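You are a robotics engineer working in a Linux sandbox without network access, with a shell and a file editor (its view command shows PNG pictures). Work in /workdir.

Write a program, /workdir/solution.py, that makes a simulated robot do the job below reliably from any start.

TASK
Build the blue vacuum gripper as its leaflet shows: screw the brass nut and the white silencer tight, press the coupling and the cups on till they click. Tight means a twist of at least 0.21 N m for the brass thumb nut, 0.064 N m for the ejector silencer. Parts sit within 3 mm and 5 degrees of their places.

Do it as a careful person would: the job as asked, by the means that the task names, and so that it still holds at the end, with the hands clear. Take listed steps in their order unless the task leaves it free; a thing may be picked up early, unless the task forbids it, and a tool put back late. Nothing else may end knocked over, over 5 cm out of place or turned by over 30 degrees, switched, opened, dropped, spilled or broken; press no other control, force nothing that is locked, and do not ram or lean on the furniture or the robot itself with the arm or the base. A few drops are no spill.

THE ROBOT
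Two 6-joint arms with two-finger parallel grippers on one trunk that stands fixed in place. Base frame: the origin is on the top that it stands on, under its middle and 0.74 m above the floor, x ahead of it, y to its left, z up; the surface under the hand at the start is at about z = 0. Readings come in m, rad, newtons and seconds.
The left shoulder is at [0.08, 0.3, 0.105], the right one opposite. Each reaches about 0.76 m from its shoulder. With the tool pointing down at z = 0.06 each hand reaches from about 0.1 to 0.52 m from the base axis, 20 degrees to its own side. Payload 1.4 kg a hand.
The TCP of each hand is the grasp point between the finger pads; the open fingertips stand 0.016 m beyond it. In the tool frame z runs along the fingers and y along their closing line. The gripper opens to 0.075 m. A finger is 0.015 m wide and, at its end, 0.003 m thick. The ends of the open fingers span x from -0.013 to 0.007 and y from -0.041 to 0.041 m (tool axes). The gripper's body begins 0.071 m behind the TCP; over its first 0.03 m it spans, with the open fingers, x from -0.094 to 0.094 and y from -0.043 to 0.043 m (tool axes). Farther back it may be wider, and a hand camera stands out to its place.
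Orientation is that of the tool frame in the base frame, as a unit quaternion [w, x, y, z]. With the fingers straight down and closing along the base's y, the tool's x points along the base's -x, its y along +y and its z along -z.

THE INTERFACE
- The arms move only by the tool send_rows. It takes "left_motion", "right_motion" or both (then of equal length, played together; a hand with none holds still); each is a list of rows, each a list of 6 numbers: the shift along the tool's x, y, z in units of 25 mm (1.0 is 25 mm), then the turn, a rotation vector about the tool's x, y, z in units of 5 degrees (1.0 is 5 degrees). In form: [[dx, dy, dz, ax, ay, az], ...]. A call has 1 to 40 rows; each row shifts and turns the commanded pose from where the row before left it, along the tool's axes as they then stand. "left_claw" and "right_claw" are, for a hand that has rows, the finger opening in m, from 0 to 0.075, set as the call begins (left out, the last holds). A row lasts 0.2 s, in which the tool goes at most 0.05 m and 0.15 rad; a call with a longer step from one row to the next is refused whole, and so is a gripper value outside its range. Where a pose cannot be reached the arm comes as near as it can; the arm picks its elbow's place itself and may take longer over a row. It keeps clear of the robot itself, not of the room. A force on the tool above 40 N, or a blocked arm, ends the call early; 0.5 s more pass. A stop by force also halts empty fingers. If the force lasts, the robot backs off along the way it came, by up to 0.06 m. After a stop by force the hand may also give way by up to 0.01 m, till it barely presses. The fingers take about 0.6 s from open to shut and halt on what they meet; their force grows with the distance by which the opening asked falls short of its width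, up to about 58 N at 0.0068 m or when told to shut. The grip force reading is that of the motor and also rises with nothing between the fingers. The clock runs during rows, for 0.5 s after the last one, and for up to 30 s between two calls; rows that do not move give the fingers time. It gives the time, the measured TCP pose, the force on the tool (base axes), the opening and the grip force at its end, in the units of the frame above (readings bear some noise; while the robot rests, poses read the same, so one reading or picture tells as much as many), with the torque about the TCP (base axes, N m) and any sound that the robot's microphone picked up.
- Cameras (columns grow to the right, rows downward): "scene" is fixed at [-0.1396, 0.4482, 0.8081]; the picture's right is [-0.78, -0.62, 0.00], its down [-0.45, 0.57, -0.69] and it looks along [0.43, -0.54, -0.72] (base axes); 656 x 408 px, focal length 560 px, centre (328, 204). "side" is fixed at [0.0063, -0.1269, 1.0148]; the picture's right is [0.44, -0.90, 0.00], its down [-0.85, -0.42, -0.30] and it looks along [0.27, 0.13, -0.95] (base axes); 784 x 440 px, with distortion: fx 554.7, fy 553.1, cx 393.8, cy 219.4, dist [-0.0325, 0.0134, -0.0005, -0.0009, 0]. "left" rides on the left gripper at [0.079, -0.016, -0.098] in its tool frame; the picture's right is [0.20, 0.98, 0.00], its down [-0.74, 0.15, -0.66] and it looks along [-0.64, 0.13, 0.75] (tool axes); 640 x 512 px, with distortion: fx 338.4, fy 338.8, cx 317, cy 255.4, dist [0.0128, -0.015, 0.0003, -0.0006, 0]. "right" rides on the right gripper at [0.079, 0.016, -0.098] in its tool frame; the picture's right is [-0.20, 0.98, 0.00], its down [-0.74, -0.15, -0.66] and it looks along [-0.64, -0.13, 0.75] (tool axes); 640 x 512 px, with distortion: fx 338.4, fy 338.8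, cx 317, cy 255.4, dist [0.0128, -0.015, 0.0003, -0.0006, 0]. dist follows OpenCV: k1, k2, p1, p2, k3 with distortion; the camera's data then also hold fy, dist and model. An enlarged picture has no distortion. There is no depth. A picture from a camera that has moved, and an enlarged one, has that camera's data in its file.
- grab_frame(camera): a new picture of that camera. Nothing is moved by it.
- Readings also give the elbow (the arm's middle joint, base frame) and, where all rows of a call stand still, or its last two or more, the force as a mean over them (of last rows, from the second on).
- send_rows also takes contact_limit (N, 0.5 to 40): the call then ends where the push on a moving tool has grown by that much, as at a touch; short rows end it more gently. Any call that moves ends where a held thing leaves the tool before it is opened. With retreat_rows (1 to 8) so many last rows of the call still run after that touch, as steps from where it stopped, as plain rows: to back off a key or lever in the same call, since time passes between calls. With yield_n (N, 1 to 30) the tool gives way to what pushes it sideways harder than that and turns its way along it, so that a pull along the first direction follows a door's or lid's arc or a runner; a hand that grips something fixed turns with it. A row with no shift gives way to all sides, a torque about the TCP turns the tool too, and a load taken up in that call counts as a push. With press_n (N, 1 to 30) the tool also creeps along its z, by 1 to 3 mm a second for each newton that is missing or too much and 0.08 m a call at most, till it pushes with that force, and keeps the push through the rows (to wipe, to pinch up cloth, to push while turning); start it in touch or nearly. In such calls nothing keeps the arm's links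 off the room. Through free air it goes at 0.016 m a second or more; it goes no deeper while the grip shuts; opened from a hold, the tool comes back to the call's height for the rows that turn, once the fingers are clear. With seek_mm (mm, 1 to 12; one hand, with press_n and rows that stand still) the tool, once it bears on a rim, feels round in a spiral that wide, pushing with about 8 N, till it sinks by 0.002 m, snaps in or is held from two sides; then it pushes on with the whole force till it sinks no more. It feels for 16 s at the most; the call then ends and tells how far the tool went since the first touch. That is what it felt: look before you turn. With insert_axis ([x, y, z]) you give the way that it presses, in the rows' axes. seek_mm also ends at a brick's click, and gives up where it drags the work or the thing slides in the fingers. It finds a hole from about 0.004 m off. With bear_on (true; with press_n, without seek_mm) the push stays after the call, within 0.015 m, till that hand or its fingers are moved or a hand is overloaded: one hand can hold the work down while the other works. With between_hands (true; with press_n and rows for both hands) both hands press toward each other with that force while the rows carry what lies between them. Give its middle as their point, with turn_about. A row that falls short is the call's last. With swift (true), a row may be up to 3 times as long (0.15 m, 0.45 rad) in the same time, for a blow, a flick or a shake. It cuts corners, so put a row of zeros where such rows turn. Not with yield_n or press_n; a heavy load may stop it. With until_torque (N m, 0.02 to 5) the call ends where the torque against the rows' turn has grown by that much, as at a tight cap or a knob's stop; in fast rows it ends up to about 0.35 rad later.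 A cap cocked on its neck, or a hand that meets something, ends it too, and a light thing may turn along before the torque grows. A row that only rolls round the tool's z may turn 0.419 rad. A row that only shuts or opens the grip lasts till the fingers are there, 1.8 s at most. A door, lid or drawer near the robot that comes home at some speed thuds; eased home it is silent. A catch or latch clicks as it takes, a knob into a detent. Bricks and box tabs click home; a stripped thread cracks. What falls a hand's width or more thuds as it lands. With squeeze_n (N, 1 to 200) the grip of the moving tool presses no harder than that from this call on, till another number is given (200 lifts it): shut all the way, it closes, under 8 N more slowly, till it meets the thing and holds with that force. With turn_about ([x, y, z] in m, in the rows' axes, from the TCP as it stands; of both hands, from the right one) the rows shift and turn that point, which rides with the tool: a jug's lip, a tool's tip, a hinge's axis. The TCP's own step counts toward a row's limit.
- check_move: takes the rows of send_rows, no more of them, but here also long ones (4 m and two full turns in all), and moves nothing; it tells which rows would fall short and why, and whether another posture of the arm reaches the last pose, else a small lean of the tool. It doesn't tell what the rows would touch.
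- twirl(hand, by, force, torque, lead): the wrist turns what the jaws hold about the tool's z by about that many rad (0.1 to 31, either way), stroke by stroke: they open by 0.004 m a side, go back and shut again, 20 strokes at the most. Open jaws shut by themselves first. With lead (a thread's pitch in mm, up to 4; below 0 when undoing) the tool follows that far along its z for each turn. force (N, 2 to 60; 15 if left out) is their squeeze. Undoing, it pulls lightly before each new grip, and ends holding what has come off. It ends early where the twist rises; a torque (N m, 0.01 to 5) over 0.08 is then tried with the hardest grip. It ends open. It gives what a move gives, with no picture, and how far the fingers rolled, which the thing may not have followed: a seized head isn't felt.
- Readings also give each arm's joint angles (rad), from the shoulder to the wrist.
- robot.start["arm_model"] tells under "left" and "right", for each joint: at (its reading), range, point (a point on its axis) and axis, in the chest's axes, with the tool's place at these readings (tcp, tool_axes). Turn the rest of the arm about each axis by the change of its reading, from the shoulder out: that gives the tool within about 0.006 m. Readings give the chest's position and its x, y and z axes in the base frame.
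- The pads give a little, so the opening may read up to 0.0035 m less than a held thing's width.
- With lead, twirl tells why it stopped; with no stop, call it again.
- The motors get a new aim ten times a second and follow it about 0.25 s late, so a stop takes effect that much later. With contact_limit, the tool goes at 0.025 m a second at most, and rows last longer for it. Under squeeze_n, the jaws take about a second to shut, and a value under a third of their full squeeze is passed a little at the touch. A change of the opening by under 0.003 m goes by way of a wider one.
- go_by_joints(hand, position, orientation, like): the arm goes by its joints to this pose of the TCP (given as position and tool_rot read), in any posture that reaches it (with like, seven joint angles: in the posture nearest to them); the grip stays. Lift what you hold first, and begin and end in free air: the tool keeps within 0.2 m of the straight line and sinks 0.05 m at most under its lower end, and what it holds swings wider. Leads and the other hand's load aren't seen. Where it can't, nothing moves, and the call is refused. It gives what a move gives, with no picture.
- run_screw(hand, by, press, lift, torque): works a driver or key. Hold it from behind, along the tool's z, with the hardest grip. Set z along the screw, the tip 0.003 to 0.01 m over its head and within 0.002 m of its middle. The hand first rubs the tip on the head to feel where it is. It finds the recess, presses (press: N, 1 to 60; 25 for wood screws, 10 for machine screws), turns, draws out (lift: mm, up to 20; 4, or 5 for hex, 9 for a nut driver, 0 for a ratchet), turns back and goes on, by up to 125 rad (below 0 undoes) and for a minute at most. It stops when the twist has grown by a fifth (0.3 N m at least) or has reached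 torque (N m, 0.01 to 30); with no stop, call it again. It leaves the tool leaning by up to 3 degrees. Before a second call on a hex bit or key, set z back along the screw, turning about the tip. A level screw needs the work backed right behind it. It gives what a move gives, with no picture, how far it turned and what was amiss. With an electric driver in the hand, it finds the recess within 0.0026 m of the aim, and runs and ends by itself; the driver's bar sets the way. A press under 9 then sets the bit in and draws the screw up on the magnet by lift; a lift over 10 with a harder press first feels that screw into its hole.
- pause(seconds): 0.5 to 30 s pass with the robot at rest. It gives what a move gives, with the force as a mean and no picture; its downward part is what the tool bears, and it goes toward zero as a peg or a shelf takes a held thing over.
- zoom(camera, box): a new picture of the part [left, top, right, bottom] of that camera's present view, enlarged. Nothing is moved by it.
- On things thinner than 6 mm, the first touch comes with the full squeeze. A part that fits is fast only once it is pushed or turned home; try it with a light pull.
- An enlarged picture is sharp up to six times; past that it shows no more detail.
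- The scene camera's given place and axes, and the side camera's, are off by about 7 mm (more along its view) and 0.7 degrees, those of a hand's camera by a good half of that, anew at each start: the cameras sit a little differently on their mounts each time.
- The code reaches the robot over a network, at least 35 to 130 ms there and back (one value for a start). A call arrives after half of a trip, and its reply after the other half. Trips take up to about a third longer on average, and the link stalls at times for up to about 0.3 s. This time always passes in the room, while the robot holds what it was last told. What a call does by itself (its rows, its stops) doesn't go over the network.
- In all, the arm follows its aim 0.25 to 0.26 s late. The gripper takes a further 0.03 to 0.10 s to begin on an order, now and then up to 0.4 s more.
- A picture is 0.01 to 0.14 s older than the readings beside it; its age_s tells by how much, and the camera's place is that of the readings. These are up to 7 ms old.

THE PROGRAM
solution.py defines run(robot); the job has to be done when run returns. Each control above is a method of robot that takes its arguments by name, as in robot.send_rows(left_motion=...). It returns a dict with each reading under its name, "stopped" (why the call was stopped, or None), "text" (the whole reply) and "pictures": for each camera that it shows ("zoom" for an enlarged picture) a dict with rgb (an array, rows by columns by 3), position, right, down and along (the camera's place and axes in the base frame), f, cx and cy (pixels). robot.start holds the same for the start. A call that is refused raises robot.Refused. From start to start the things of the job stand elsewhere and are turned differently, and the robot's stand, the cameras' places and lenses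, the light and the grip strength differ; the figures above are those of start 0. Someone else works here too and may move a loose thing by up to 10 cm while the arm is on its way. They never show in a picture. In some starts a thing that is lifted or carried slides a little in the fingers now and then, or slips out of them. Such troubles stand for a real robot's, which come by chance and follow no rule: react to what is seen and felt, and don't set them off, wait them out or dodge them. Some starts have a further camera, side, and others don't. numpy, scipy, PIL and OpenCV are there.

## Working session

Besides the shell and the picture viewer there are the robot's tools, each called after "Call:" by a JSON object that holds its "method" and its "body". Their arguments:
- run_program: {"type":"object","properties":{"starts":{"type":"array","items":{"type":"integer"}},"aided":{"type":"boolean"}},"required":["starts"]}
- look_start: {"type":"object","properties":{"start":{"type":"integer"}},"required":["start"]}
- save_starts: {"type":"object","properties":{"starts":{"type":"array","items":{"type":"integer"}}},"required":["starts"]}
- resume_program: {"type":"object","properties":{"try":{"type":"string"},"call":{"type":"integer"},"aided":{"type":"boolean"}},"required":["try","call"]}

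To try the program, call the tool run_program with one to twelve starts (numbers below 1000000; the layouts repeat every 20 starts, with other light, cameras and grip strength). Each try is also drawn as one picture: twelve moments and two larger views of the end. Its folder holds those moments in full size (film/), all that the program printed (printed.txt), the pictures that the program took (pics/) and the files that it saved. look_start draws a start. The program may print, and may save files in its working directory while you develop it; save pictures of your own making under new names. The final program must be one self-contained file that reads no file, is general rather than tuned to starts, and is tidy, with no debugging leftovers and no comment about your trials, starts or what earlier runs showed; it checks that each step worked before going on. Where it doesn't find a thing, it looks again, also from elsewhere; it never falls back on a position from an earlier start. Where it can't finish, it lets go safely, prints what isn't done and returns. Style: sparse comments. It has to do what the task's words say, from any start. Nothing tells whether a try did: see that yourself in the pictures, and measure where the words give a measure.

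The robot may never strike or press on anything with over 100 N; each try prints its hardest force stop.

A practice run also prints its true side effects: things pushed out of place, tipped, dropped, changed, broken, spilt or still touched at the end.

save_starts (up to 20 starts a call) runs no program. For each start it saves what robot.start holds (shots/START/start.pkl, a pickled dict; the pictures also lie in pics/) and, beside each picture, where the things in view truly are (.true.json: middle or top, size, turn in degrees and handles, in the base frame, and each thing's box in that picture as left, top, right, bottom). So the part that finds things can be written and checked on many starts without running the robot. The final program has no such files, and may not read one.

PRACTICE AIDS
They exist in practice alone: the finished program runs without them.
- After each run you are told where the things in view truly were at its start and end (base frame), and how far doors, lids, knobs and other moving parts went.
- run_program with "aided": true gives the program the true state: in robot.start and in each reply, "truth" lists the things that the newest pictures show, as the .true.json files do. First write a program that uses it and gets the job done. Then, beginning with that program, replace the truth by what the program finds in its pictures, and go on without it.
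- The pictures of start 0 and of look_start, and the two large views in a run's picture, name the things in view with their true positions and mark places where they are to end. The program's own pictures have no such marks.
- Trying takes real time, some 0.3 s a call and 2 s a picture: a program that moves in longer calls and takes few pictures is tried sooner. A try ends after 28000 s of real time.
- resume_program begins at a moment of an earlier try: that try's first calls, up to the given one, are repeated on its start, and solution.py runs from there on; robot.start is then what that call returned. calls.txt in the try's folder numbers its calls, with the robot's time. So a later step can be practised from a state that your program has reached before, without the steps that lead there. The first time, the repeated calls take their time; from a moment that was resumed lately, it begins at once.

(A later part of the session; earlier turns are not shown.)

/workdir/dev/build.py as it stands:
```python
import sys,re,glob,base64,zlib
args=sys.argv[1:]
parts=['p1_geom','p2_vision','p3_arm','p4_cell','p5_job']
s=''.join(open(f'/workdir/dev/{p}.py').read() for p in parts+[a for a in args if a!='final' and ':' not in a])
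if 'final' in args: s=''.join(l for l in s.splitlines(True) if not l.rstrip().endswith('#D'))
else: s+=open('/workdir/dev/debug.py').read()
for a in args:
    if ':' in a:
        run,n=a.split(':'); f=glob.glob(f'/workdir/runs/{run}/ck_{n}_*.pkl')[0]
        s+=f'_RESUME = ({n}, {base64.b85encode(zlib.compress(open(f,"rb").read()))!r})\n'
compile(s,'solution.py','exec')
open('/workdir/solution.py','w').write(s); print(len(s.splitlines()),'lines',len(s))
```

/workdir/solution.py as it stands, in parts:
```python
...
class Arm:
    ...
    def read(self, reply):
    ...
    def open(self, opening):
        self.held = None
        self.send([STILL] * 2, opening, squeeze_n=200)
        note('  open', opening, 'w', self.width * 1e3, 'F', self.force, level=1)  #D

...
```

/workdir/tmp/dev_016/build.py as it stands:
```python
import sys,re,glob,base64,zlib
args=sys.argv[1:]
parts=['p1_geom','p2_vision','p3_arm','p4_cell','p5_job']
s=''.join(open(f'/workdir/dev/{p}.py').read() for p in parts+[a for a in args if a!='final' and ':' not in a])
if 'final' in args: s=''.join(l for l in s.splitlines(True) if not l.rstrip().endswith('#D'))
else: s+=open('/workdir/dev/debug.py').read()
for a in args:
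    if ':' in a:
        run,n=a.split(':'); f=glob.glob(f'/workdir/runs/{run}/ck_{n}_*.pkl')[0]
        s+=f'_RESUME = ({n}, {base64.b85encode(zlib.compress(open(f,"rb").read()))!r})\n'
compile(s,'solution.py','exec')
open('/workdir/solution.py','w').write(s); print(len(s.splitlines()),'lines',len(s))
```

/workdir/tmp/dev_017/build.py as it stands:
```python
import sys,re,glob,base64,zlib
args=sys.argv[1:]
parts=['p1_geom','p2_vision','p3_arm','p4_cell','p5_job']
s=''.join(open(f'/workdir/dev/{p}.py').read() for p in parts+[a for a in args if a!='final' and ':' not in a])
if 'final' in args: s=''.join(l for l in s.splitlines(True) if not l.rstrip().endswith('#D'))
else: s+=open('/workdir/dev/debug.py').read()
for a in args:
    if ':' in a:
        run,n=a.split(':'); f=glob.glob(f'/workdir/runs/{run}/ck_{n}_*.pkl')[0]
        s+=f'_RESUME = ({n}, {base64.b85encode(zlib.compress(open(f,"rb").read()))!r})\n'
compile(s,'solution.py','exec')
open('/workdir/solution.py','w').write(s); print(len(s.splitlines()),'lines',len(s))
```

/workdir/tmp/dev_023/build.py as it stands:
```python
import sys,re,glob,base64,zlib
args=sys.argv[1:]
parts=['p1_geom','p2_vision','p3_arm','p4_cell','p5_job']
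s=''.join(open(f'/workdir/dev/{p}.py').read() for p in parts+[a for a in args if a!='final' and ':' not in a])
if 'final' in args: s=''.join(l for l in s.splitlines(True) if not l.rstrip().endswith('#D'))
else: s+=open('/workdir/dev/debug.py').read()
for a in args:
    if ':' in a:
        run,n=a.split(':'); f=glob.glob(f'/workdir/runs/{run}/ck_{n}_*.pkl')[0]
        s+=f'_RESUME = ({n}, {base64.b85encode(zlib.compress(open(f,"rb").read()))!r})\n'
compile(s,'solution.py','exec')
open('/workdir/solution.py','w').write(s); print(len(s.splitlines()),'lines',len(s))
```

```bash
cd /workdir; python dev/build.py; python -c "import ast;ast.parse(open('solution.py').read())"; sed -n '/def engage/,/def seat_of/p' solution.py | grep -v '#D'
```

```text
2053 lines 104658
    def engage(self, arm, goal, pecks):
        """Sets the held part down lightly around its mate until it sinks in; gives the goal as felt, or None."""
        kind = PART[arm.held.name]
        level, ahead = kind.entry, unit(cross(goal[:3, 1], UP))
        for a, b in pecks:
            offset = (a * ahead + b * cross(UP, ahead)) * MM
            for _ in range(4):
                over, under = (shifted(goal, offset + UP * z) for z in (level + 3 * MM, max(level - 9 * MM, 0)))
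                arm.ease(steps(arm.tool(), over, 2) + [over] * 2 + steps(over, under, 6) + [under] * 2, (2.0, 0.9),
                         touching=True)
                miss = self.miss(arm, goal)
                if miss[2] < kind.caught and norm((miss - offset / 2)[:2]) < 2.5 * MM:
                    return shifted(goal, (miss + offset) * [0.3, 0.3, 0])
                if miss[2] > level - 4 * MM:
                    break
                level = miss[2]
            arm.correct(0.6 * (miss - offset) * [1, 1, 0])

    def press(self, arm, goal):
        """Pushes the part that has found its way in, harder and harder, until it is home."""
        kind = PART[arm.held.name]
        count = int(max(self.miss(arm, goal)[2], 0) / (3 * MM)) + 1
        path = steps(arm.tool(), goal, count) + [goal] * 3
        for force in (6, 11, 15, 19, 24, 29) if kind.clicks else (3, 6, 9):
            arm.ease(path, (1.6, 0.7), np.linspace(force - 3, force, len(path)), touching=True)
            path, miss = [goal] * 4, self.miss(arm, goal)
            if miss[2] < 2 * MM and (not kind.clicks or 'snap' in arm.heard or 'click' in arm.heard):
                return True
            if norm(miss[:2]) > 3.5 * MM or force > 10 and miss[2] > kind.caught - 1.8 * MM:
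                return False
        return miss[2] < 1 * MM and self.started is not None  # it may have clicked before this grip

    def seat_of(self, thing):
```

Call:
{"method": "run_program", "body": {"starts": [58,122,123,124,126,127,128,129,132,133,134,135]}}

```text
start 58: the program ran to its end; ended at 738 s after 394 calls; force stops 0; side effects: none; picture: runs/030_start58/film.png
truly, at the start (base frame, m): cup stem middle [0.227, 0.12, 0.024], turned 49.0 degrees; cup stem middle [0.403, -0.027, 0.024], turned 148.0 degrees; cup stem middle [0.327, 0.213, 0.024], turned -104.0 degrees; cup stem middle [0.171, -0.062, 0.024], turned 120.0 degrees; clamp plate middle [0.305, -0.294, 0.005], turned -21.0 degrees; brass thumb nut middle [0.136, -0.22, 0.008], turned 71.0 degrees; ejector silencer middle [0.275, 0.155, 0.015], turned -134.0 degrees; hose coupling middle [0.436, -0.357, 0.012], turned 84.0 degrees; suction cup middle [0.087, -0.098, 0.012], turned 73.0 degrees; suction cup middle [0.141, -0.013, 0.012], turned -26.0 degrees; suction cup middle [0.419, -0.212, 0.012], turned -144.0 degrees; suction cup middle [0.151, -0.16, 0.012], turned 100.0 degrees; inlet filter middle [0.415, 0.28, 0.02], turned -90.0 degrees; pump diaphragm middle [0.418, 0.355, 0.007], turned -90.0 degrees; blue pump head middle [0.31, 0.27, 0.013], turned -90.0 degrees; valve plate middle [0.31, 0.358, 0.005], turned -90.0 degrees
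truly, at the end (base frame, m): cup stem middle [0.273, -0.06, 0.055], turned -56.0 degrees; cup stem middle [0.307, -0.151, 0.055], turned 72.0 degrees; cup stem middle [0.273, -0.15, 0.055], turned 150.0 degrees; cup stem middle [0.307, -0.06, 0.055], turned 104.0 degrees; clamp plate middle [0.289, -0.105, 0.053], turned 90.0 degrees; brass thumb nut middle [0.29, -0.105, 0.065], turned 143.0 degrees; ejector silencer middle [0.289, -0.191, 0.062], turned 149.0 degrees; hose coupling middle [0.291, -0.019, 0.059], turned -96.0 degrees; suction cup middle [0.273, -0.06, 0.083], turned 28.0 degrees; suction cup middle [0.307, -0.15, 0.083], turned -103.0 degrees; suction cup middle [0.273, -0.15, 0.083], turned 169.0 degrees; suction cup middle [0.307, -0.06, 0.083], turned 101.0 degrees; green lens middle [0.12, -0.505, 0.028], turned -90.0 degrees; black thumb nut middle [0.185, 0.358, 0.008], turned -90.0 degrees; link pipe middle [0.185, 0.525, 0.013], turned -90.0 degrees; pump drive middle [0.29, 0.525, 0.05], turned -90.0 degrees
The gripper is built.

start 122: the program ran to its end; ended at 848 s after 427 calls; force stops 0; side effects: none; picture: runs/030_start122/film.png
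truly, at the start (base frame, m): cup stem middle [0.255, 0.024, 0.024], turned 11.0 degrees; cup stem middle [0.419, -0.21, 0.024], turned 85.0 degrees; cup stem middle [0.165, 0.063, 0.024], turned -93.0 degrees; cup stem middle [0.228, 0.067, 0.024], turned -43.0 degrees; clamp plate middle [0.344, -0.261, 0.005], turned 72.0 degrees; brass thumb nut middle [0.147, -0.196, 0.008], turned 41.0 degrees; ejector silencer middle [0.125, -0.014, 0.015], turned 90.0 degrees; hose coupling middle [0.472, -0.247, 0.012], turned -95.0 degrees; suction cup middle [0.298, 0.178, 0.012], turned 39.0 degrees; suction cup middle [0.454, -0.12, 0.012], turned -171.0 degrees; suction cup middle [0.235, -0.077, 0.012], turned -151.0 degrees; suction cup middle [0.54, -0.258, 0.012], turned -173.0 degrees; blue pump head middle [0.36, 0.32, 0.013], turned -90.0 degrees; inlet filter middle [0.465, 0.33, 0.02], turned -90.0 degrees; valve plate middle [0.36, 0.408, 0.005], turned -90.0 degrees; pump diaphragm middle [0.468, 0.405, 0.007], turned -90.0 degrees
truly, at the end (base frame, m): cup stem middle [0.323, -0.1, 0.055], turned -4.0 degrees; cup stem middle [0.323, -0.01, 0.055], turned -170.0 degrees; cup stem middle [0.357, -0.01, 0.055], turned 12.0 degrees; cup stem middle [0.357, -0.1, 0.055], turned -134.0 degrees; clamp plate middle [0.34, -0.055, 0.053], turned 90.0 degrees; brass thumb nut middle [0.34, -0.055, 0.065], turned 103.0 degrees; ejector silencer middle [0.34, -0.141, 0.062], turned 127.0 degrees; hose coupling middle [0.34, 0.031, 0.059], turned 100.0 degrees; suction cup middle [0.323, -0.01, 0.083], turned -81.0 degrees; suction cup middle [0.357, -0.1, 0.083], turned 84.0 degrees; suction cup middle [0.323, -0.1, 0.083], turned 148.0 degrees; suction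 cup middle [0.357, -0.01, 0.083], turned 125.0 degrees; green lens middle [0.17, -0.455, 0.028], turned -90.0 degrees; red bulb middle [0.08, -0.455, 0.014], turned -90.0 degrees; terminal housing middle [0.11, -0.545, 0.026], turned -90.0 degrees; top cover middle [0.21, -0.555, 0.008], turned -90.0 degrees
The gripper is built.

start 123: the program ran to its end; ended at 1213 s after 584 calls; force stops 0; side effects: none; picture: runs/030_start123/film.png
truly, at the start (base frame, m): cup stem middle [0.13, -0.19, 0.024], turned -62.0 degrees; cup stem middle [0.032, -0.147, 0.008], turned 58.0 degrees; cup stem middle [0.432, 0.094, 0.024], turned -82.0 degrees; cup stem middle [0.103, 0.02, 0.024], turned 150.0 degrees; clamp plate middle [0.209, -0.394, 0.005], turned -8.0 degrees; brass thumb nut middle [0.244, 0.125, 0.008], turned 97.0 degrees; ejector silencer middle [0.386, 0.038, 0.015], turned 167.0 degrees; hose coupling middle [0.136, -0.104, 0.012], turned -157.0 degrees; suction cup middle [0.345, 0.149, 0.012], turned -79.0 degrees; suction cup middle [0.17, 0.066, 0.012], turned 150.0 degrees; suction cup middle [0.199, -0.315, 0.012], turned -143.0 degrees; suction cup middle [0.274, -0.321, 0.012], turned 39.0 degrees; pump diaphragm middle [0.368, 0.305, 0.007], turned -90.0 degrees; inlet filter middle [0.365, 0.23, 0.02], turned -90.0 degrees; vacuum gripper leaflet middle [0.491, -0.216, 0.133], turned -89.0 degrees; valve plate middle [0.26, 0.308, 0.005], turned -90.0 degrees
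truly, at the end (base frame, m): cup stem middle [0.257, -0.2, 0.055], turned -46.0 degrees; cup stem middle [0.223, -0.2, 0.055], turned -109.0 degrees; cup stem middle [0.223, -0.11, 0.055], turned 171.0 degrees; cup stem middle [0.257, -0.11, 0.055], turned 107.0 degrees; clamp plate middle [0.239, -0.156, 0.053], turned 90.0 degrees; brass thumb nut middle [0.24, -0.155, 0.065], turned -126.0 degrees; ejector silencer middle [0.24, -0.241, 0.062], turned 129.0 degrees; hose coupling middle [0.24, -0.069, 0.059], turned 167.0 degrees; suction cup middle [0.223, -0.11, 0.083], turned -53.0 degrees; suction cup middle [0.223, -0.2, 0.083], turned 77.0 degrees; suction cup middle [0.257, -0.2, 0.083], turned -67.0 degrees; suction cup middle [0.257, -0.11, 0.083], turned 85.0 degrees; link pipe middle [0.135, 0.475, 0.013], turned -90.0 degrees; pump drive middle [0.24, 0.475, 0.05], turned -90.0 degrees; green lens middle [0.07, -0.555, 0.028], turned -90.0 degrees; black thumb nut middle [0.135, 0.308, 0.008], turned -90.0 degrees
The gripper is built.

start 124: the program ran to its end; ended at 759 s after 400 calls; force stops 0; side effects: none; picture: runs/030_start124/film.png
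truly, at the start (base frame, m): cup stem middle [0.463, 0.123, 0.024], turned 160.0 degrees; cup stem middle [0.27, 0.088, 0.024], turned 68.0 degrees; cup stem middle [0.18, -0.216, 0.024], turned -136.0 degrees; cup stem middle [0.48, -0.063, 0.024], turned -135.0 degrees; clamp plate middle [0.332, -0.426, 0.005], turned -45.0 degrees; brass thumb nut middle [0.16, -0.133, 0.008], turned 108.0 degrees; ejector silencer middle [0.312, -0.022, 0.015], turned 55.0 degrees; hose coupling middle [0.441, -0.038, 0.012], turned 92.0 degrees; suction cup middle [0.222, -0.154, 0.012], turned -169.0 degrees; suction cup middle [0.437, -0.305, 0.012], turned -57.0 degrees; suction cup middle [0.454, -0.21, 0.012], turned -137.0 degrees; suction cup middle [0.186, -0.025, 0.012], turned -95.0 degrees; valve plate middle [0.36, 0.308, 0.005], turned -90.0 degrees; inlet filter middle [0.465, 0.23, 0.02], turned -90.0 degrees; pump diaphragm middle [0.468, 0.305, 0.007], turned -90.0 degrees; blue pump head middle [0.36, 0.22, 0.013], turned -90.0 degrees
truly, at the end (base frame, m): cup stem middle [0.323, -0.2, 0.055], turned 115.0 degrees; cup stem middle [0.323, -0.11, 0.055], turned -22.0 degrees; cup stem middle [0.357, -0.11, 0.055], turned -105.0 degrees; cup stem middle [0.357, -0.2, 0.055], turned 92.0 degrees; clamp plate middle [0.339, -0.156, 0.053], turned 90.0 degrees; brass thumb nut middle [0.34, -0.155, 0.065], turned 119.0 degrees; ejector silencer middle [0.34, -0.241, 0.062], turned 90.0 degrees; hose coupling middle [0.34, -0.069, 0.059], turned 2.0 degrees; suction cup middle [0.323, -0.2, 0.083], turned 176.0 degrees; suction cup middle [0.323, -0.11, 0.083], turned -71.0 degrees; suction cup middle [0.357, -0.2, 0.083], turned 162.0 degrees; suction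 cup middle [0.357, -0.11, 0.083], turned 176.0 degrees; link pipe middle [0.235, 0.475, 0.013], turned -90.0 degrees; green lens middle [0.17, -0.555, 0.028], turned -90.0 degrees; black thumb nut middle [0.235, 0.308, 0.008], turned -90.0 degrees; red bulb middle [0.08, -0.555, 0.014], turned -90.0 degrees
The gripper is built.

start 126: the program ran to its end; ended at 772 s after 413 calls; force stops 0; side effects: none; picture: runs/030_start126/film.png
truly, at the start (base frame, m): cup stem middle [0.18, -0.017, 0.024], turned -132.0 degrees; cup stem middle [0.209, 0.11, 0.024], turned 84.0 degrees; cup stem middle [0.292, 0.16, 0.024], turned -66.0 degrees; cup stem middle [0.182, -0.09, 0.024], turned -40.0 degrees; clamp plate middle [0.236, -0.344, 0.005], turned 150.0 degrees; brass thumb nut middle [0.078, -0.167, 0.008], turned 103.0 degrees; ejector silencer middle [0.201, -0.205, 0.015], turned 33.0 degrees; hose coupling middle [0.41, -0.096, 0.012], turned 16.0 degrees; suction cup middle [0.407, 0.05, 0.012], turned -54.0 degrees; suction cup middle [0.192, -0.142, 0.012], turned 161.0 degrees; suction cup middle [0.123, -0.044, 0.012], turned -127.0 degrees; suction cup middle [0.386, -0.336, 0.012], turned -172.0 degrees; inlet filter middle [0.415, 0.28, 0.02], turned -90.0 degrees; pump diaphragm middle [0.418, 0.355, 0.007], turned -90.0 degrees; blue pump head middle [0.31, 0.27, 0.013], turned -90.0 degrees; valve plate middle [0.31, 0.358, 0.005], turned -90.0 degrees
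truly, at the end (base frame, m): cup stem middle [0.273, -0.06, 0.055], turned -147.0 degrees; cup stem middle [0.307, -0.06, 0.055], turned 173.0 degrees; cup stem middle [0.306, -0.15, 0.055], turned -111.0 degrees; cup stem middle [0.272, -0.15, 0.055], turned -71.0 degrees; clamp plate middle [0.289, -0.104, 0.053], turned -91.0 degrees; brass thumb nut middle [0.29, -0.105, 0.065], turned 131.0 degrees; ejector silencer middle [0.289, -0.191, 0.062], turned 40.0 degrees; hose coupling middle [0.291, -0.019, 0.059], turned -14.0 degrees; suction cup middle [0.307, -0.06, 0.083], turned 22.0 degrees; suction cup middle [0.306, -0.15, 0.083], turned 116.0 degrees; suction cup middle [0.273, -0.06, 0.083], turned -171.0 degrees; suction cup middle [0.272, -0.15, 0.083], turned -126.0 degrees; black thumb nut middle [0.185, 0.415, 0.008], turned -90.0 degrees; green lens middle [0.12, -0.505, 0.028], turned -90.0 degrees; link pipe middle [0.185, 0.525, 0.013], turned -90.0 degrees; pump drive middle [0.29, 0.525, 0.05], turned -90.0 degrees
The gripper is built.

start 127: the program ran to its end; ended at 766 s after 415 calls; force stops 0; side effects: none; picture: runs/030_start127/film.png
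truly, at the start (base frame, m): cup stem middle [0.379, -0.074, 0.024], turned 148.0 degrees; cup stem middle [0.203, -0.317, 0.024], turned 23.0 degrees; cup stem middle [0.193, -0.059, 0.024], turned 158.0 degrees; cup stem middle [0.158, -0.213, 0.024], turned 168.0 degrees; clamp plate middle [0.365, -0.329, 0.005], turned -30.0 degrees; brass thumb nut middle [0.246, 0.018, 0.008], turned 108.0 degrees; ejector silencer middle [0.273, -0.349, 0.015], turned 31.0 degrees; hose coupling middle [0.197, -0.182, 0.012], turned -33.0 degrees; suction cup middle [0.205, -0.122, 0.012], turned 88.0 degrees; suction cup middle [0.113, -0.1, 0.012], turned 44.0 degrees; suction cup middle [0.045, -0.116, 0.012], turned 134.0 degrees; suction cup middle [0.303, -0.467, 0.012], turned 100.0 degrees; pump diaphragm middle [0.418, 0.305, 0.007], turned -90.0 degrees; inlet filter middle [0.415, 0.23, 0.02], turned -90.0 degrees; valve plate middle [0.31, 0.308, 0.005], turned -90.0 degrees; blue pump head middle [0.31, 0.22, 0.013], turned -90.0 degrees
truly, at the end (base frame, m): cup stem middle [0.307, -0.2, 0.055], turned 72.0 degrees; cup stem middle [0.273, -0.2, 0.055], turned 143.0 degrees; cup stem middle [0.273, -0.11, 0.055], turned 146.0 degrees; cup stem middle [0.307, -0.11, 0.055], turned -163.0 degrees; clamp plate middle [0.289, -0.154, 0.053], turned 90.0 degrees; brass thumb nut middle [0.29, -0.155, 0.065], turned 105.0 degrees; ejector silencer middle [0.29, -0.241, 0.062], turned 141.0 degrees; hose coupling middle [0.291, -0.069, 0.059], turned -48.0 degrees; suction cup middle [0.307, -0.2, 0.083], turned -47.0 degrees; suction cup middle [0.273, -0.11, 0.083], turned -3.0 degrees; suction cup middle [0.307, -0.11, 0.083], turned 104.0 degrees;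 suction cup middle [0.273, -0.2, 0.083], turned 101.0 degrees; link pipe middle [0.185, 0.475, 0.013], turned -90.0 degrees; green lens middle [0.12, -0.555, 0.028], turned -90.0 degrees; pump drive middle [0.29, 0.475, 0.05], turned -90.0 degrees; red bulb middle [0.03, -0.555, 0.014], turned -90.0 degrees
The gripper is built.

start 128: the program ran to its end; ended at 822 s after 460 calls; force stops 0; side effects: none; picture: runs/030_start128/film.png
truly, at the start (base frame, m): cup stem middle [0.473, 0.132, 0.024], turned 150.0 degrees; cup stem middle [0.085, -0.151, 0.024], turned -138.0 degrees; cup stem middle [0.311, 0.121, 0.024], turned 137.0 degrees; cup stem middle [0.429, -0.265, 0.024], turned -61.0 degrees; clamp plate middle [0.282, -0.41, 0.005], turned -109.0 degrees; brass thumb nut middle [0.137, -0.2, 0.008], turned 74.0 degrees; ejector silencer middle [0.22, -0.313, 0.015], turned -12.0 degrees; hose coupling middle [0.159, -0.38, 0.012], turned 158.0 degrees; suction cup middle [0.226, 0.119, 0.012], turned 40.0 degrees; suction cup middle [0.335, -0.29, 0.012], turned -143.0 degrees; suction cup middle [0.162, -0.08, 0.012], turned 106.0 degrees; suction cup middle [0.192, -0.024, 0.012], turned 7.0 degrees; pump diaphragm middle [0.418, 0.305, 0.007], turned -90.0 degrees; inlet filter middle [0.415, 0.23, 0.02], turned -90.0 degrees; valve plate middle [0.31, 0.308, 0.005], turned -90.0 degrees; blue pump head middle [0.31, 0.22, 0.013], turned -90.0 degrees
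truly, at the end (base frame, m): cup stem middle [0.272, -0.2, 0.055], turned 104.0 degrees; cup stem middle [0.306, -0.2, 0.055], turned -168.0 degrees; cup stem middle [0.307, -0.11, 0.055], turned -133.0 degrees; cup stem middle [0.273, -0.11, 0.055], turned -108.0 degrees; clamp plate middle [0.289, -0.155, 0.053], turned 90.0 degrees; brass thumb nut middle [0.29, -0.155, 0.065], turned 127.0 degrees; ejector silencer middle [0.289, -0.241, 0.062], turned 57.0 degrees; hose coupling middle [0.29, -0.069, 0.059], turned -67.0 degrees; suction cup middle [0.307, -0.11, 0.083], turned 41.0 degrees; suction cup middle [0.272, -0.2, 0.083], turned -83.0 degrees; suction cup middle [0.273, -0.11, 0.083], turned 90.0 degrees; suction cup middle [0.306, -0.2, 0.083], turned -39.0 degrees; pump drive middle [0.29, 0.475, 0.05], turned -90.0 degrees; green lens middle [0.12, -0.555, 0.028], turned -90.0 degrees; red bulb middle [0.03, -0.555, 0.014], turned -90.0 degrees; valve plate middle [0.31, 0.308, 0.005], turned -90.0 degrees
The gripper is built.

start 129: the program ran to its end; ended at 890 s after 461 calls; force stops 0; side effects: none; picture: runs/030_start129/film.png
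truly, at the start (base frame, m): cup stem middle [0.207, 0.027, 0.024], turned 155.0 degrees; cup stem middle [0.439, 0.061, 0.024], turned 12.0 degrees; cup stem middle [0.439, 0.251, 0.024], turned -22.0 degrees; cup stem middle [0.361, -0.189, 0.024], turned -59.0 degrees; clamp plate middle [0.358, -0.368, 0.005], turned 74.0 degrees; brass thumb nut middle [0.388, 0.234, 0.008], turned 158.0 degrees; ejector silencer middle [0.475, 0.146, 0.015], turned 124.0 degrees; hose coupling middle [0.166, -0.127, 0.012], turned -92.0 degrees; suction cup middle [0.479, -0.067, 0.012], turned -149.0 degrees; suction cup middle [0.309, -0.227, 0.012], turned -110.0 degrees; suction cup middle [0.238, -0.169, 0.012], turned -58.0 degrees; suction cup middle [0.45, -0.166, 0.012], turned -140.0 degrees; blue pump head middle [0.36, 0.32, 0.013], turned -90.0 degrees; inlet filter middle [0.465, 0.33, 0.02], turned -90.0 degrees; valve plate middle [0.36, 0.408, 0.005], turned -90.0 degrees; pump diaphragm middle [0.468, 0.405, 0.007], turned -90.0 degrees
truly, at the end (base frame, m): cup stem middle [0.323, -0.1, 0.055], turned 170.0 degrees; cup stem middle [0.323, -0.01, 0.055], turned -4.0 degrees; cup stem middle [0.357, -0.01, 0.055], turned 97.0 degrees; cup stem middle [0.357, -0.1, 0.055], turned 15.0 degrees; clamp plate middle [0.34, -0.055, 0.053], turned 90.0 degrees; brass thumb nut middle [0.34, -0.055, 0.065], turned 146.0 degrees; ejector silencer middle [0.34, -0.141, 0.062], turned -133.0 degrees; hose coupling middle [0.34, 0.031, 0.059], turned 147.0 degrees; suction cup middle [0.323, -0.1, 0.083], turned 91.0 degrees; suction cup middle [0.357, -0.01, 0.083], turned -111.0 degrees; suction cup middle [0.357, -0.1, 0.083], turned -104.0 degrees; suction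 cup middle [0.323, -0.01, 0.083], turned -81.0 degrees; green lens middle [0.17, -0.455, 0.028], turned -90.0 degrees; red bulb middle [0.08, -0.455, 0.014], turned -90.0 degrees; black thumb nut middle [0.235, 0.465, 0.008], turned -90.0 degrees; terminal housing middle [0.11, -0.545, 0.026], turned -90.0 degrees
The gripper is built.

start 132: the program ran to its end; ended at 850 s after 439 calls; force stops 0; side effects: none; picture: runs/030_start132/film.png
truly, at the start (base frame, m): cup stem middle [0.373, -0.016, 0.024], turned 98.0 degrees; cup stem middle [0.412, 0.17, 0.024], turned -172.0 degrees; cup stem middle [0.305, -0.19, 0.024], turned -108.0 degrees; cup stem middle [0.179, 0.192, 0.024], turned -154.0 degrees; clamp plate middle [0.294, -0.286, 0.005], turned -95.0 degrees; brass thumb nut middle [0.129, -0.143, 0.008], turned -22.0 degrees; ejector silencer middle [0.11, -0.23, 0.015], turned 153.0 degrees; hose coupling middle [0.165, 0.009, 0.012], turned 138.0 degrees; suction cup middle [0.224, 0.121, 0.012], turned -16.0 degrees; suction cup middle [0.158, -0.083, 0.012], turned -129.0 degrees; suction cup middle [0.359, -0.273, 0.012], turned 75.0 degrees; suction cup middle [0.374, -0.124, 0.012], turned 179.0 degrees; inlet filter middle [0.415, 0.33, 0.02], turned -90.0 degrees; blue pump head middle [0.31, 0.32, 0.013], turned -90.0 degrees; pump diaphragm middle [0.418, 0.405, 0.007], turned -90.0 degrees; valve plate middle [0.31, 0.408, 0.005], turned -90.0 degrees
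truly, at the end (base frame, m): cup stem middle [0.273, -0.1, 0.055], turned 22.0 degrees; cup stem middle [0.273, -0.01, 0.055], turned 145.0 degrees; cup stem middle [0.307, -0.1, 0.055], turned -63.0 degrees; cup stem middle [0.307, -0.01, 0.055], turned -110.0 degrees; clamp plate middle [0.29, -0.054, 0.053], turned -90.0 degrees; brass thumb nut middle [0.29, -0.055, 0.065], turned 17.0 degrees; ejector silencer middle [0.29, -0.141, 0.062], turned 25.0 degrees; hose coupling middle [0.29, 0.031, 0.059], turned -177.0 degrees; suction cup middle [0.273, -0.01, 0.083], turned 75.0 degrees; suction cup middle [0.307, -0.1, 0.083], turned -174.0 degrees; suction cup middle [0.307, -0.01, 0.083], turned 62.0 degrees; suction cup middle [0.273, -0.1, 0.083], turned 178.0 degrees; green lens middle [0.12, -0.455, 0.028], turned -90.0 degrees; black thumb nut middle [0.185, 0.465, 0.008], turned -90.0 degrees; black thumb nut middle [0.185, 0.408, 0.008], turned -90.0 degrees; top cover middle [0.16, -0.555, 0.008], turned -90.0 degrees
The gripper is built.

start 133: the program ran to its end; ended at 743 s after 399 calls; force stops 0; side effects: none; picture: runs/030_start133/film.png
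truly, at the start (base frame, m): cup stem middle [0.276, 0.207, 0.024], turned 20.0 degrees; cup stem middle [0.123, -0.102, 0.024], turned -111.0 degrees; cup stem middle [0.431, 0.064, 0.024], turned -174.0 degrees; cup stem middle [0.197, 0.09, 0.024], turned 114.0 degrees; clamp plate middle [0.349, -0.27, 0.005], turned -155.0 degrees; brass thumb nut middle [0.182, -0.277, 0.008], turned 61.0 degrees; ejector silencer middle [0.203, -0.029, 0.015], turned -46.0 degrees; hose coupling middle [0.105, 0.062, 0.012], turned 96.0 degrees; suction cup middle [0.479, 0.193, 0.012], turned 100.0 degrees; suction cup middle [0.226, -0.141, 0.012], turned 5.0 degrees; suction cup middle [0.169, -0.116, 0.012], turned -53.0 degrees; suction cup middle [0.254, 0.09, 0.012], turned -19.0 degrees; blue pump head middle [0.36, 0.32, 0.013], turned -90.0 degrees; inlet filter middle [0.465, 0.33, 0.02], turned -90.0 degrees; valve plate middle [0.36, 0.408, 0.005], turned -90.0 degrees; pump diaphragm middle [0.468, 0.405, 0.007], turned -90.0 degrees
truly, at the end (base frame, m): cup stem middle [0.357, -0.01, 0.055], turned 79.0 degrees; cup stem middle [0.357, -0.1, 0.055], turned -157.0 degrees; cup stem middle [0.324, -0.01, 0.055], turned -40.0 degrees; cup stem middle [0.323, -0.1, 0.055], turned 56.0 degrees; clamp plate middle [0.34, -0.055, 0.053], turned -90.0 degrees; brass thumb nut middle [0.34, -0.055, 0.065], turned 174.0 degrees; ejector silencer middle [0.34, -0.141, 0.062], turned 0.0 degrees; hose coupling middle [0.341, 0.031, 0.059], turned 171.0 degrees; suction cup middle [0.357, -0.01, 0.083], turned 115.0 degrees; suction cup middle [0.323, -0.1, 0.083], turned -10.0 degrees; suction cup middle [0.324, -0.01, 0.083], turned -142.0 degrees; suction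 cup middle [0.357, -0.1, 0.083], turned -124.0 degrees; green lens middle [0.17, -0.455, 0.028], turned -90.0 degrees; black thumb nut middle [0.235, 0.408, 0.008], turned -90.0 degrees; black thumb nut middle [0.235, 0.465, 0.008], turned -90.0 degrees; red bulb middle [0.08, -0.455, 0.014], turned -90.0 degrees
The gripper is built.

start 134: the program ran to its end; ended at 855 s after 429 calls; force stops 0; side effects: none; picture: runs/030_start134/film.png
truly, at the start (base frame, m): cup stem middle [0.477, 0.18, 0.024], turned -107.0 degrees; cup stem middle [0.123, -0.045, 0.024], turned -122.0 degrees; cup stem middle [0.483, 0.077, 0.024], turned -23.0 degrees; cup stem middle [0.501, 0.224, 0.024], turned 75.0 degrees; clamp plate middle [0.439, -0.288, 0.005], turned -103.0 degrees; brass thumb nut middle [0.275, -0.343, 0.008], turned -143.0 degrees; ejector silencer middle [0.447, -0.103, 0.015], turned -123.0 degrees; hose coupling middle [0.262, -0.077, 0.012], turned -92.0 degrees; suction cup middle [0.296, 0.077, 0.012], turned -95.0 degrees; suction cup middle [0.179, -0.061, 0.012], turned -22.0 degrees; suction cup middle [0.199, -0.148, 0.012], turned 103.0 degrees; suction cup middle [0.23, 0.003, 0.012], turned 51.0 degrees; blue pump head middle [0.36, 0.32, 0.013], turned -90.0 degrees; inlet filter middle [0.465, 0.33, 0.02], turned -90.0 degrees; valve plate middle [0.36, 0.408, 0.005], turned -90.0 degrees; pump diaphragm middle [0.468, 0.405, 0.007], turned -90.0 degrees
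truly, at the end (base frame, m): cup stem middle [0.357, -0.01, 0.055], turned 27.0 degrees; cup stem middle [0.357, -0.1, 0.055], turned -167.0 degrees; cup stem middle [0.323, -0.01, 0.055], turned 125.0 degrees; cup stem middle [0.323, -0.1, 0.055], turned 44.0 degrees; clamp plate middle [0.339, -0.054, 0.053], turned -90.0 degrees; brass thumb nut middle [0.34, -0.055, 0.065], turned -53.0 degrees; ejector silencer middle [0.34, -0.141, 0.062], turned -108.0 degrees; hose coupling middle [0.34, 0.031, 0.059], turned 43.0 degrees; suction cup middle [0.357, -0.1, 0.083], turned 114.0 degrees; suction cup middle [0.323, -0.01, 0.083], turned -112.0 degrees; suction cup middle [0.357, -0.01, 0.083], turned 73.0 degrees; suction cup middle [0.323, -0.1, 0.083], turned 20.0 degrees; green lens middle [0.17, -0.455, 0.028], turned -90.0 degrees; black thumb nut middle [0.235, 0.408, 0.008], turned -90.0 degrees; black thumb nut middle [0.235, 0.465, 0.008], turned -90.0 degrees; red bulb middle [0.08, -0.455, 0.014], turned -90.0 degrees
The gripper is built.

start 135: the program ran to its end; ended at 749 s after 403 calls; force stops 0; side effects: none; picture: runs/030_start135/film.png
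truly, at the start (base frame, m): cup stem middle [0.242, -0.112, 0.024], turned -27.0 degrees; cup stem middle [0.475, 0.187, 0.024], turned -116.0 degrees; cup stem middle [0.424, 0.038, 0.024], turned 85.0 degrees; cup stem middle [0.256, 0.042, 0.024], turned -87.0 degrees; clamp plate middle [0.349, -0.231, 0.005], turned 106.0 degrees; brass thumb nut middle [0.242, -0.265, 0.008], turned 27.0 degrees; ejector silencer middle [0.172, -0.163, 0.015], turned -51.0 degrees; hose coupling middle [0.144, -0.048, 0.012], turned 19.0 degrees; suction cup middle [0.22, 0.088, 0.012], turned -152.0 degrees; suction cup middle [0.461, 0.092, 0.012], turned 50.0 degrees; suction cup middle [0.443, -0.104, 0.012], turned 108.0 degrees; suction cup middle [0.383, -0.368, 0.012], turned -77.0 degrees; blue pump head middle [0.36, 0.32, 0.013], turned -90.0 degrees; inlet filter middle [0.465, 0.33, 0.02], turned -90.0 degrees; valve plate middle [0.36, 0.408, 0.005], turned -90.0 degrees; pump diaphragm middle [0.468, 0.405, 0.007], turned -90.0 degrees
truly, at the end (base frame, m): cup stem middle [0.357, -0.1, 0.055], turned -42.0 degrees; cup stem middle [0.357, -0.01, 0.055], turned 34.0 degrees; cup stem middle [0.323, -0.01, 0.055], turned 70.0 degrees; cup stem middle [0.323, -0.1, 0.055], turned -71.0 degrees; clamp plate middle [0.339, -0.055, 0.053], turned -90.0 degrees; brass thumb nut middle [0.34, -0.055, 0.065], turned 94.0 degrees; ejector silencer middle [0.34, -0.141, 0.062], turned 27.0 degrees; hose coupling middle [0.34, 0.031, 0.059], turned 4.0 degrees; suction cup middle [0.323, -0.01, 0.083], turned 101.0 degrees; suction cup middle [0.357, -0.01, 0.083], turned 80.0 degrees; suction cup middle [0.323, -0.1, 0.083], turned 94.0 degrees; suction cup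 middle [0.357, -0.1, 0.083], turned -76.0 degrees; green lens middle [0.17, -0.455, 0.028], turned -90.0 degrees; red bulb middle [0.08, -0.455, 0.014], turned -90.0 degrees; black thumb nut middle [0.235, 0.408, 0.008], turned -90.0 degrees; black thumb nut middle [0.235, 0.465, 0.008], turned -90.0 degrees
The gripper is built.
```

```bash
cd /workdir; cp solution.py tmp/sol_030.py; mkdir -p tmp/dev_030; cp dev/p*.py tmp/dev_030/; cat > dev/an/sum.sh <<'E'
for d in runs/$1_*; do echo "$d $(grep -E 'TROUBLE|SLIP|DROP|GAVE|Traceback' $d/log.txt | sed 's/TROUBLE //' | cut -c1-70 | tr '\n' ';' | cut -c1-${2:-600})"; done
E
sh dev/an/sum.sh 030; python dev/an/pecks.py 030; grep -h "\] wind" runs/030*/log.txt | wc -l
```

```text
runs/030_start122 
runs/030_start123 [221 #113] the stem is not where it was seen;[403 #187] the nut is not where it was seen;[756 #346] the coupling is not where it was seen;[1021 #492] the cup cannot be fitted as it is held;[1151 #551] the cup would not go into its place;
runs/030_start124 
runs/030_start126 
runs/030_start127 [228 #126] the right arm was stopped: stopped in row 5 (right hand): t;
runs/030_start128 [146 #78] the stem would not go into its place;[541 #288] the silencer is not where it was seen;
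runs/030_start129 
runs/030_start132 [254 #134] the plate is not where it was seen;
runs/030_start133 
runs/030_start134 
runs/030_start135 
runs/030_start58 
stem right 30 pecks [22  5  2  1] last mean [0.4 0.2 5.3] sd [0.5 0.6 1.2]
stem left 19 pecks [12  3  2  1  1] last mean [ 0.3 -0.2  4.7] sd [0.8 0.8 1.8]
plate right 12 pecks [0 2 6 2 0 0 1 1] last mean [ 0.2 -0.2 11.5] sd [0.5 0.7 2. ]
nut right 12 pecks [9 2 0 0 1] last mean [0.3 0.5 7.3] sd [0.6 1.2 0.6]
silencer right 12 pecks [11  1] last mean [0.6 0.9 3.6] sd [0.5 0.5 0.9]
coupling right 8 pecks [8] last mean [0.5 0.4 6.6] sd [0.3 0.4 0.2]
coupling left 4 pecks [4] last mean [ 0.7 -0.4  6.5] sd [0.5 0.5 0.2]
cup right 44 pecks [38  3  2  1] last mean [0.2 0.2 1.8] sd [0.4 0.4 1. ]
cup left 5 pecks [1 0 1 2 0 0 0 0 1] last mean [-0.2  0.3  3.1] sd [1.9 0.6 2.9]
030_start122 plate right axis 1 n 7 [ 0.2 -1.2 13.4] [ 0.4 -0.2  0.9]
030_start123 cup left axis 9 n 27 [-3.4  1.1  8.6] None
030_start126 nut right axis 0 n 5 [ 1.3 -0.1  7.8] None
030_start129 stem left axis -10 n 5 [0.4 0.3 5.3] [-0.1  1.1 -0.8]
030_start134 plate right axis -2 n 8 [ 0.4 -0.3  8.8] [-0.2 -0.   0.5]
556
```

```bash
cd /workdir; cat > dev/an/seg.sh <<'E'
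grep -v '^  ' runs/$1/log.txt | awk -F'[][ ]' "\$2>=$2 && \$2<=$3" | sed 's/np.float64//g; s/  */ /g' | grep -vE "${5:-MARK|seen-nom}" | cut -c1-${4:-140}
E
sh dev/an/seg.sh 030_start128 100 150; echo; sh dev/an/seg.sh 030_start127 205 262;  echo; sh dev/an/seg.sh 030_start123 985 1160
```

```text
[103 #55] held stem [(0.37), (0.52), (0.25), (0.26), (0.37)] 32 [-4.5 -0.6 43.3]mm [ 7.8 -0.5 5.6 -1.5 270.5 -0.2] axis [15.7 -3.1]
[103 #55] body right 0.86 152 [-0.4 1. 0.7 6.2 2.7 2.6]
[103 #55] align stem [ -7.7 -6.3 12.9 -144. 234.2 0.1]
[109 #56] peck stem [0. 0. 0.]mm miss [-0.4 -0.6 6.7]mm F [-0.1 0.8 3.5] 
[111 #57] press 3 [-0.5 -0. 6.2]mm F [0.5 0.5 7.7] 
[112 #58] press 6 [-0.6 0.3 5.9]mm F [-0.3 -0.8 9.3] 
[113 #59] press 9 [-0.4 0.1 5.7]mm F [ 2.4 1.8 13.8] 
[116 #61] held stem [(0.62)] 37 [-4.2 -0.6 43.2]mm [ 0.2 -0. -0.1 -0.5 12.2 -0. ] axis [ 3.5 -3.5]
[116 #61] body right 0.8 164 [-0. -0.1 0.1 2. 2.4 0.2]
[116 #61] align stem [ -2.6 -0.7 14.4 -13.4 9.7 3.9]
[119 #62] peck stem [0. 0. 0.]mm miss [-0.6 -0.1 7.1]mm F [0.4 0.1 1.2] 
[121 #63] press 3 [-0.1 0. 6.7]mm F [2.6 0.9 9.1] 
[122 #64] press 6 [-0.2 -0.3 6.1]mm F [ 0.6 -0.1 9.3] 
[124 #65] press 9 [-0.3 -0.3 6. ]mm F [ 2. 2.3 12.7] 
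[126 #67] held stem [(0.72)] 44 [-3.8 -0.6 42.9]mm [ 0.4 0. -0.3 -0.5 12.9 0. ] axis [-9.4 -4. ]
[126 #67] body right 0.81 172 [ 0.1 -0.5 0.5 0.5 3.1 -0.9]
[126 #67] align stem [-1.5 -0.7 16.2 -7.6 13.4 0.9]
[130 #68] peck stem [1.2 1.5 0. ]mm miss [2. 2. 7.4]mm F [4.3 1.5 3.6] 
[131 #69] press 3 [0.7 1.2 6.8]mm F [0.1 0.6 6.7] 
[133 #70] press 6 [0.8 1.4 6.4]mm F [ 1.2 -0.6 8.8] 
[134 #71] press 9 [0.7 1.5 6. ]mm F [ 0.7 -1.7 12.5] 
[136 #73] held stem [(0.75)] 46 [-3.6 -0.6 42.7]mm [ 0.15 0.02 -0.24 0.37 -1.44 -0. ] axis [-8. -3.7]
[136 #73] body right 0.8 171 [ 0.3 -0.1 0.4 1.8 1.7 0.1]
[136 #73] align stem [-0.8 -0.2 15.3 1.6 -2.1 -0. ]
[140 #74] peck stem [ 1. -2.4 -0. ]mm miss [ 2. -1.2 7.5]mm F [0.1 0.5 2.6] 
[142 #75] press 3 [0.9 0.6 7. ]mm F [0.8 0.2 7. ] 
[143 #76] press 6 [0.7 0.6 6.6]mm F [-0.6 0.1 9.4] 
[144 #77] press 9 [0.7 0.7 6.5]mm F [ 0.3 -0.1 13.3] 
[146 #78] TROUBLE the stem would not go into its place
[149 #81] held stem [(0.56)] 34 [-3.6 -0.6 42.5]mm [ 0.01 -0. -0.12 -0.01 -0.4 0. ] axis [-7.6 -3.7]

[212 #118] part plate [(0.84)] 196 [ 364.3 -330.4 1.4]mm [-0.7 0.3 0.2 0.5 2.4 -0.1]
[212 #119] observe right 180 ['pla0', 'sil0', 'rac0', 'cou0', 'cup0', 'nut0', 'cup0', 'cup0', 'cup0']
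[222 #122] in tool [ 0.1 -1.2 -1.2 2.9 3.5 -0.9]
[225 #125] held plate [(0.74)] 160 [ 1.1 -0. 16.4]mm [ 0.5 -0. 0. 0.9 -1.8 -1.7] axis [5.3 0.9]
[228 #126] TROUBLE the right arm was stopped: stopped in row 5 (right hand): the held thing left the tool; the commanded pose is now the mea
[231 #129] observe right 229 ['sil0', 'rac0', 'cou0', 'cup0', 'nut0', 'cup0', 'cup0', 'cup0', 'pla0']
[231 #129] PLAN plate direct [ 367.7 -332.7 3.8]mm right 5.4 tilt 0 None
[237 #132] part plate [(0.82)] 193 [ 366.6 -330.9 1.2]mm [-1.1 1.8 1.9 -3.5 1.6 0.7]
[237 #133] observe right 229 ['sil0', 'rac0', 'cou0', 'cup0', 'nut0', 'cup0', 'cup0', 'cup0', 'pla0']
[243 #134] in tool [-0. -0.8 1.4 2.8 1.9 1.3]
[246 #137] held plate [(0.73)] 158 [-0.5 -0. 18.4]mm [-0.2 -0. -0.1 0.6 -2.2 0.1] axis [8.1 0.6]
[255 #141] held plate [(0.97)] 210 [-0.4 -0. 18.4]mm [ 0.1 -0. -0. -0.4 1.9 0.4] axis [6.2 0.2]
[255 #141] body right 1 14 [ 0.4 -1.3 -1.4 1.3 0.1 -3.8]
[255 #141] align plate [ -1.8 -0.7 39. -10.9 5.3 -0.5]
[258 #143] held plate [(0.93)] 202 [-0.4 -0. 18.4]mm [-0.01 -0. -0. 0.08 -0.24 0.04] axis [6.4 0.3]
[258 #143] body right 1 12 [ 0.08 -1.07 -1.21 1.08 0.1 -1.33]
[258 #143] align plate [ 0. 0.3 34.1 -4.9 -4.7 -3.2]
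[261 #144] peck plate [0. 0. 0.]mm miss [-0.8 0.1 22.3]mm F [1.1 0.1 0.9] 

[988 #473] held cup [(0.85)] 72 [ 1.2 -0. 29.2]mm [-0.3 -0. 0.4 -3.3 -2.3 0. ] axis [-9.4 -0.1]
[988 #473] body right 1 56 [ 0.5 0.4 0.3 -0.7 -2.4 -3.6]
[988 #473] align cup [-1.5 -1.4 15.8 1.1 3.6 -2.5]
[991 #475] held cup [(0.75)] 64 [ 1.1 -0.1 29.2]mm [-0.1 -0.1 0. 2. -2. -0. ] axis [-7.4 1.9]
[991 #475] body right 1 56 [ 0.6 -0.3 0.6 -1.1 -2.5 -3.6]
[991 #475] align cup [-1. -0. 12.1 0.5 1.2 -0.3]
[994 #476] peck cup [0. 0. 0.]mm miss [0.1 0.1 0.9]mm F [1.2 1.9 3. ] 
[996 #477] press 6 [ 0.6 0.3 -0.4]mm F [1.9 1.1 7.5] snap
[1000 #481] body right 0.98 64 [-0.1 -0.7 -0.5 -1.7 -3.6 -1.7]
[1000 #481] INSPECT cup [0.72 0.73 0.71 0.22] 80 height 0.287 was 0
[1000 #481] PLAN cup direct [336.4 151.6 12. ]mm left 4.7 tilt 10 None
[1009 #485] part cup [(0.88), (0.21)] 91 [339.6 150.1 1.9]mm [ 3.1 -1.5 1.9 4.3 -2.1 0. ]
[1009 #486] observe left 82 ['rac0', 'cup0']
[1018 #489] in tool [ 0.3 0.5 -1. -4.1 -0.7 -4.6]
[1021 #492] held cup [(0.27), (0.49), (0.63), (0.66), (0.48)] 41 [-7.6 -0.3 22.5]mm [ -5. -0.3 -4.3 -12.5 -414.2 -5.1] axis [554.6 -13.4]
[1021 #492] TROUBLE the cup cannot be fitted as it is held
[1028 #496] held cup [(0.66)] 41 [-7.6 -0.3 22.5]mm [ 0. -0. 0. 0.8 1.8 0.5] axis [553.1 -12.4]
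[1034 #500] PLAN cup direct [349.9 143.5 12. ]mm left 5.2 tilt 10 None
[1039 #504] part cup [(0.55), (0.14)] 51 [350.2 149.6 -2.8]mm [ 0.2 6.1 -2.8 -0.3 -1.8 -0. ]
[1039 #505] observe left 81 ['rac0', 'cup0']
[1048 #508] in tool [-0.3 0.8 0.4 0.3 1.4 -2.1]
[1051 #511] held cup [(0.5), (0.76), (0.65), (0.52), (0.49)] 67 [ 0.2 -0.3 23.8]mm [ 2.9 -0.3 -4.4 25.4 12.7 4.5] axis [159.7 25.8]
[1059 #515] held cup [(0.8)] 70 [ 0.4 -0.7 23.5]mm [ 0.2 -0.4 -0.3 10.6 -0.6 1.7] axis [160.3 36.5]
[1059 #515] body left 0.96 45 [ 0.2 2.8 -1.1 1.9 -2.3 -0.5]
[1059 #515] align cup [-1.8 -0.9 16.7 7. -1.7 -5.2]
[1062 #517] held cup [(0.73)] 64 [ 0.5 -0.6 23.4]mm [ 0.1 0.1 -0. -1.7 0.6 -0.2] axis [159.7 34.8]
[1062 #517] body left 0.98 45 [-0.3 1.2 -0.2 -2. -2.6 -2.3]
[1062 #517] align cup [-2.2 1.6 8.9 7.2 -1.3 0.3]
[1065 #518] peck cup [ 0. -0. 0.]mm miss [-0.4 -0.9 8.6]mm F [0.2 1.6 2.2] 
[1068 #519] peck cup [ 0. -0. 0.]mm miss [ 0. -0.1 8.8]mm F [ 0.2 -1.9 3.8] 
[1071 #520] peck cup [-1.2 -0. 0. ]mm miss [-2. -1. 8.8]mm F [ 0.1 -0.2 2.7] 
[1074 #521] peck cup [1.2 0. 0. ]mm miss [ 0.1 -0.4 8.7]mm F [-0.2 0.9 2.5] 
[1076 #523] held cup [(0.74)] 65 [ 0.6 -0.5 23.4]mm [ 0.1 0.1 -0. -2.3 0.1 -0.4] axis [159.7 32.4]
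[1076 #523] body left 1 47 [-0.2 0.8 -0.3 -1.4 -3.3 -1.2]
[1076 #523] align cup [-3.3 1.8 14.3 -5.3 1.9 -0.4]
[1080 #524] peck cup [ 0. -0. 0.]mm miss [ 0.1 -0.3 8.9]mm F [ 0.2 -1.8 4. ] 
[1083 #525] peck cup [ 0.5 -0.4 0. ]mm miss [ 0.7 -0.7 8.8]mm F [-1. 1.3 3.3] 
[1086 #526] peck cup [-0.1 1. 0. ]mm miss [0.2 1.7 8.9]mm F [ 0.9 -5.1 6.2] 
[1089 #527] peck cup [-0.7 -1. 0. ]mm miss [-0.4 -1.4 8.8]mm F [0.5 1.4 2.7] 
[1092 #528] peck cup [ 1.3 0.3 -0. ]mm miss [0.4 0.8 8.8]mm F [ 0.2 -1.5 5.2] 
[1094 #529] peck cup [-1.3 0.8 0. ]mm miss [-0.7 1.8 8.6]mm F [-0.6 -2.2 3.8] 
[1097 #530] peck cup [ 0.5 -1.6 0. ]mm miss [-0.7 -2.6 8.6]mm F [-1.2 -0.5 4.2] 
[1100 #531] peck cup [ 0.8 1.6 -0. ]mm miss [1.3 1.7 8.6]mm F [ 0.9 -2.9 3.9] 
[1103 #533] held cup [(0.74)] 65 [ 0.7 -0.4 23.4]mm [ 0.1 0.1 -0. -2. 2.2 -0.2] axis [157.5 30.5]
[1103 #533] body left 1 46 [-0.3 0.3 0. -1. -2.4 -2.1]
[1103 #533] align cup [-3.1 3.3 10.8 5.1 0.9 -2.4]
[1106 #534] peck cup [-1.8 -0.7 0. ]mm miss [-0.1 -1.2 8.5]mm F [ 0.1 -1.8 4.4] 
[1109 #535] peck cup [ 1.9 -0.7 0. ]mm miss [ 0.9 -1. 8.6]mm F [-0.4 0.2 2.9] 
[1112 #536] peck cup [-1. 1.9 0. ]mm miss [-0.4 1.2 8.9]mm F [ 0.4 -2.2 2.9] 
[1115 #537] peck cup [-0.6 -2.2 0. ]mm miss [-0.9 -2.2 8.7]mm F [ 0.1 -0.3 4. ] 
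[1118 #538] peck cup [ 2. 1.2 -0. ]mm miss [ 2.9 -0.7 7.4]mm F [ 0.9 -4. 2.8] 
[1121 #539] peck cup [-2.4 0.5 0. ]mm miss [-1.2 3.1 8.6]mm F [-0.2 -0.4 2. ] 
[1124 #540] peck cup [ 1.5 -2. 0. ]mm miss [-0.6 -3. 8.8]mm F [ 1.8 -2.6 4.8] 
[1126 #542] held cup [(0.73)] 64 [ 0.6 -0.4 23.4]mm [-0.02 -0. 0.03 0.06 -0.88 -0.02] axis [158.4 30.5]
[1126 #542] body left 1 46 [ 0.6 0.6 0.2 -1.3 -1.8 -0.4]
[1126 #542] align cup [-4. 3.3 10.3 7.5 4.2 2.5]
[1130 #543] peck cup [ 0.3 2.6 -0. ]mm miss [-0.1 0.9 8.9]mm F [ 0.1 -1.8 3.8] 
[1132 #544] peck cup [-2. -1.8 0. ]mm miss [-1. -1.7 8.5]mm F [-0.4 1.2 4.1] 
[1135 #545] peck cup [ 2.8 -0. 0. ]mm miss [ 3.1 -0.9 5. ]mm F [ 0.5 -1.3 1.3] 
[1138 #546] peck cup [-2.1 2. 0. ]mm miss [ 1.5 -1.1 4. ]mm F [ 1.3 -4.2 0.5] 
[1141 #547] peck cup [-2.1 2. 0. ]mm miss [ 1.5 -1.1 2.5]mm F [ 0.7 -2.7 0.3] 
[1144 #548] peck cup [ 0.2 -3. 0. ]mm miss [-0.6 -0. 8.9]mm F [ 0.7 -3.1 4.3] 
[1147 #549] peck cup [ 1.9 2.4 -0. ]mm miss [1. 2.5 8.6]mm F [ 0.7 -5.8 3.3] 
[1150 #550] peck cup [-3.1 -0.5 0. ]mm miss [-3.4 1.1 8.6]mm F [ 0.1 -0.9 3.7] 
[1151 #551] TROUBLE the cup would not go into its place
[1156 #554] held cup [(0.97)] 87 [ 0.2 0.4 22.7]mm [ -0.4 0.8 -0.7 -33.2 6.1 -5.1] axis [152.5 -3.1]
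```

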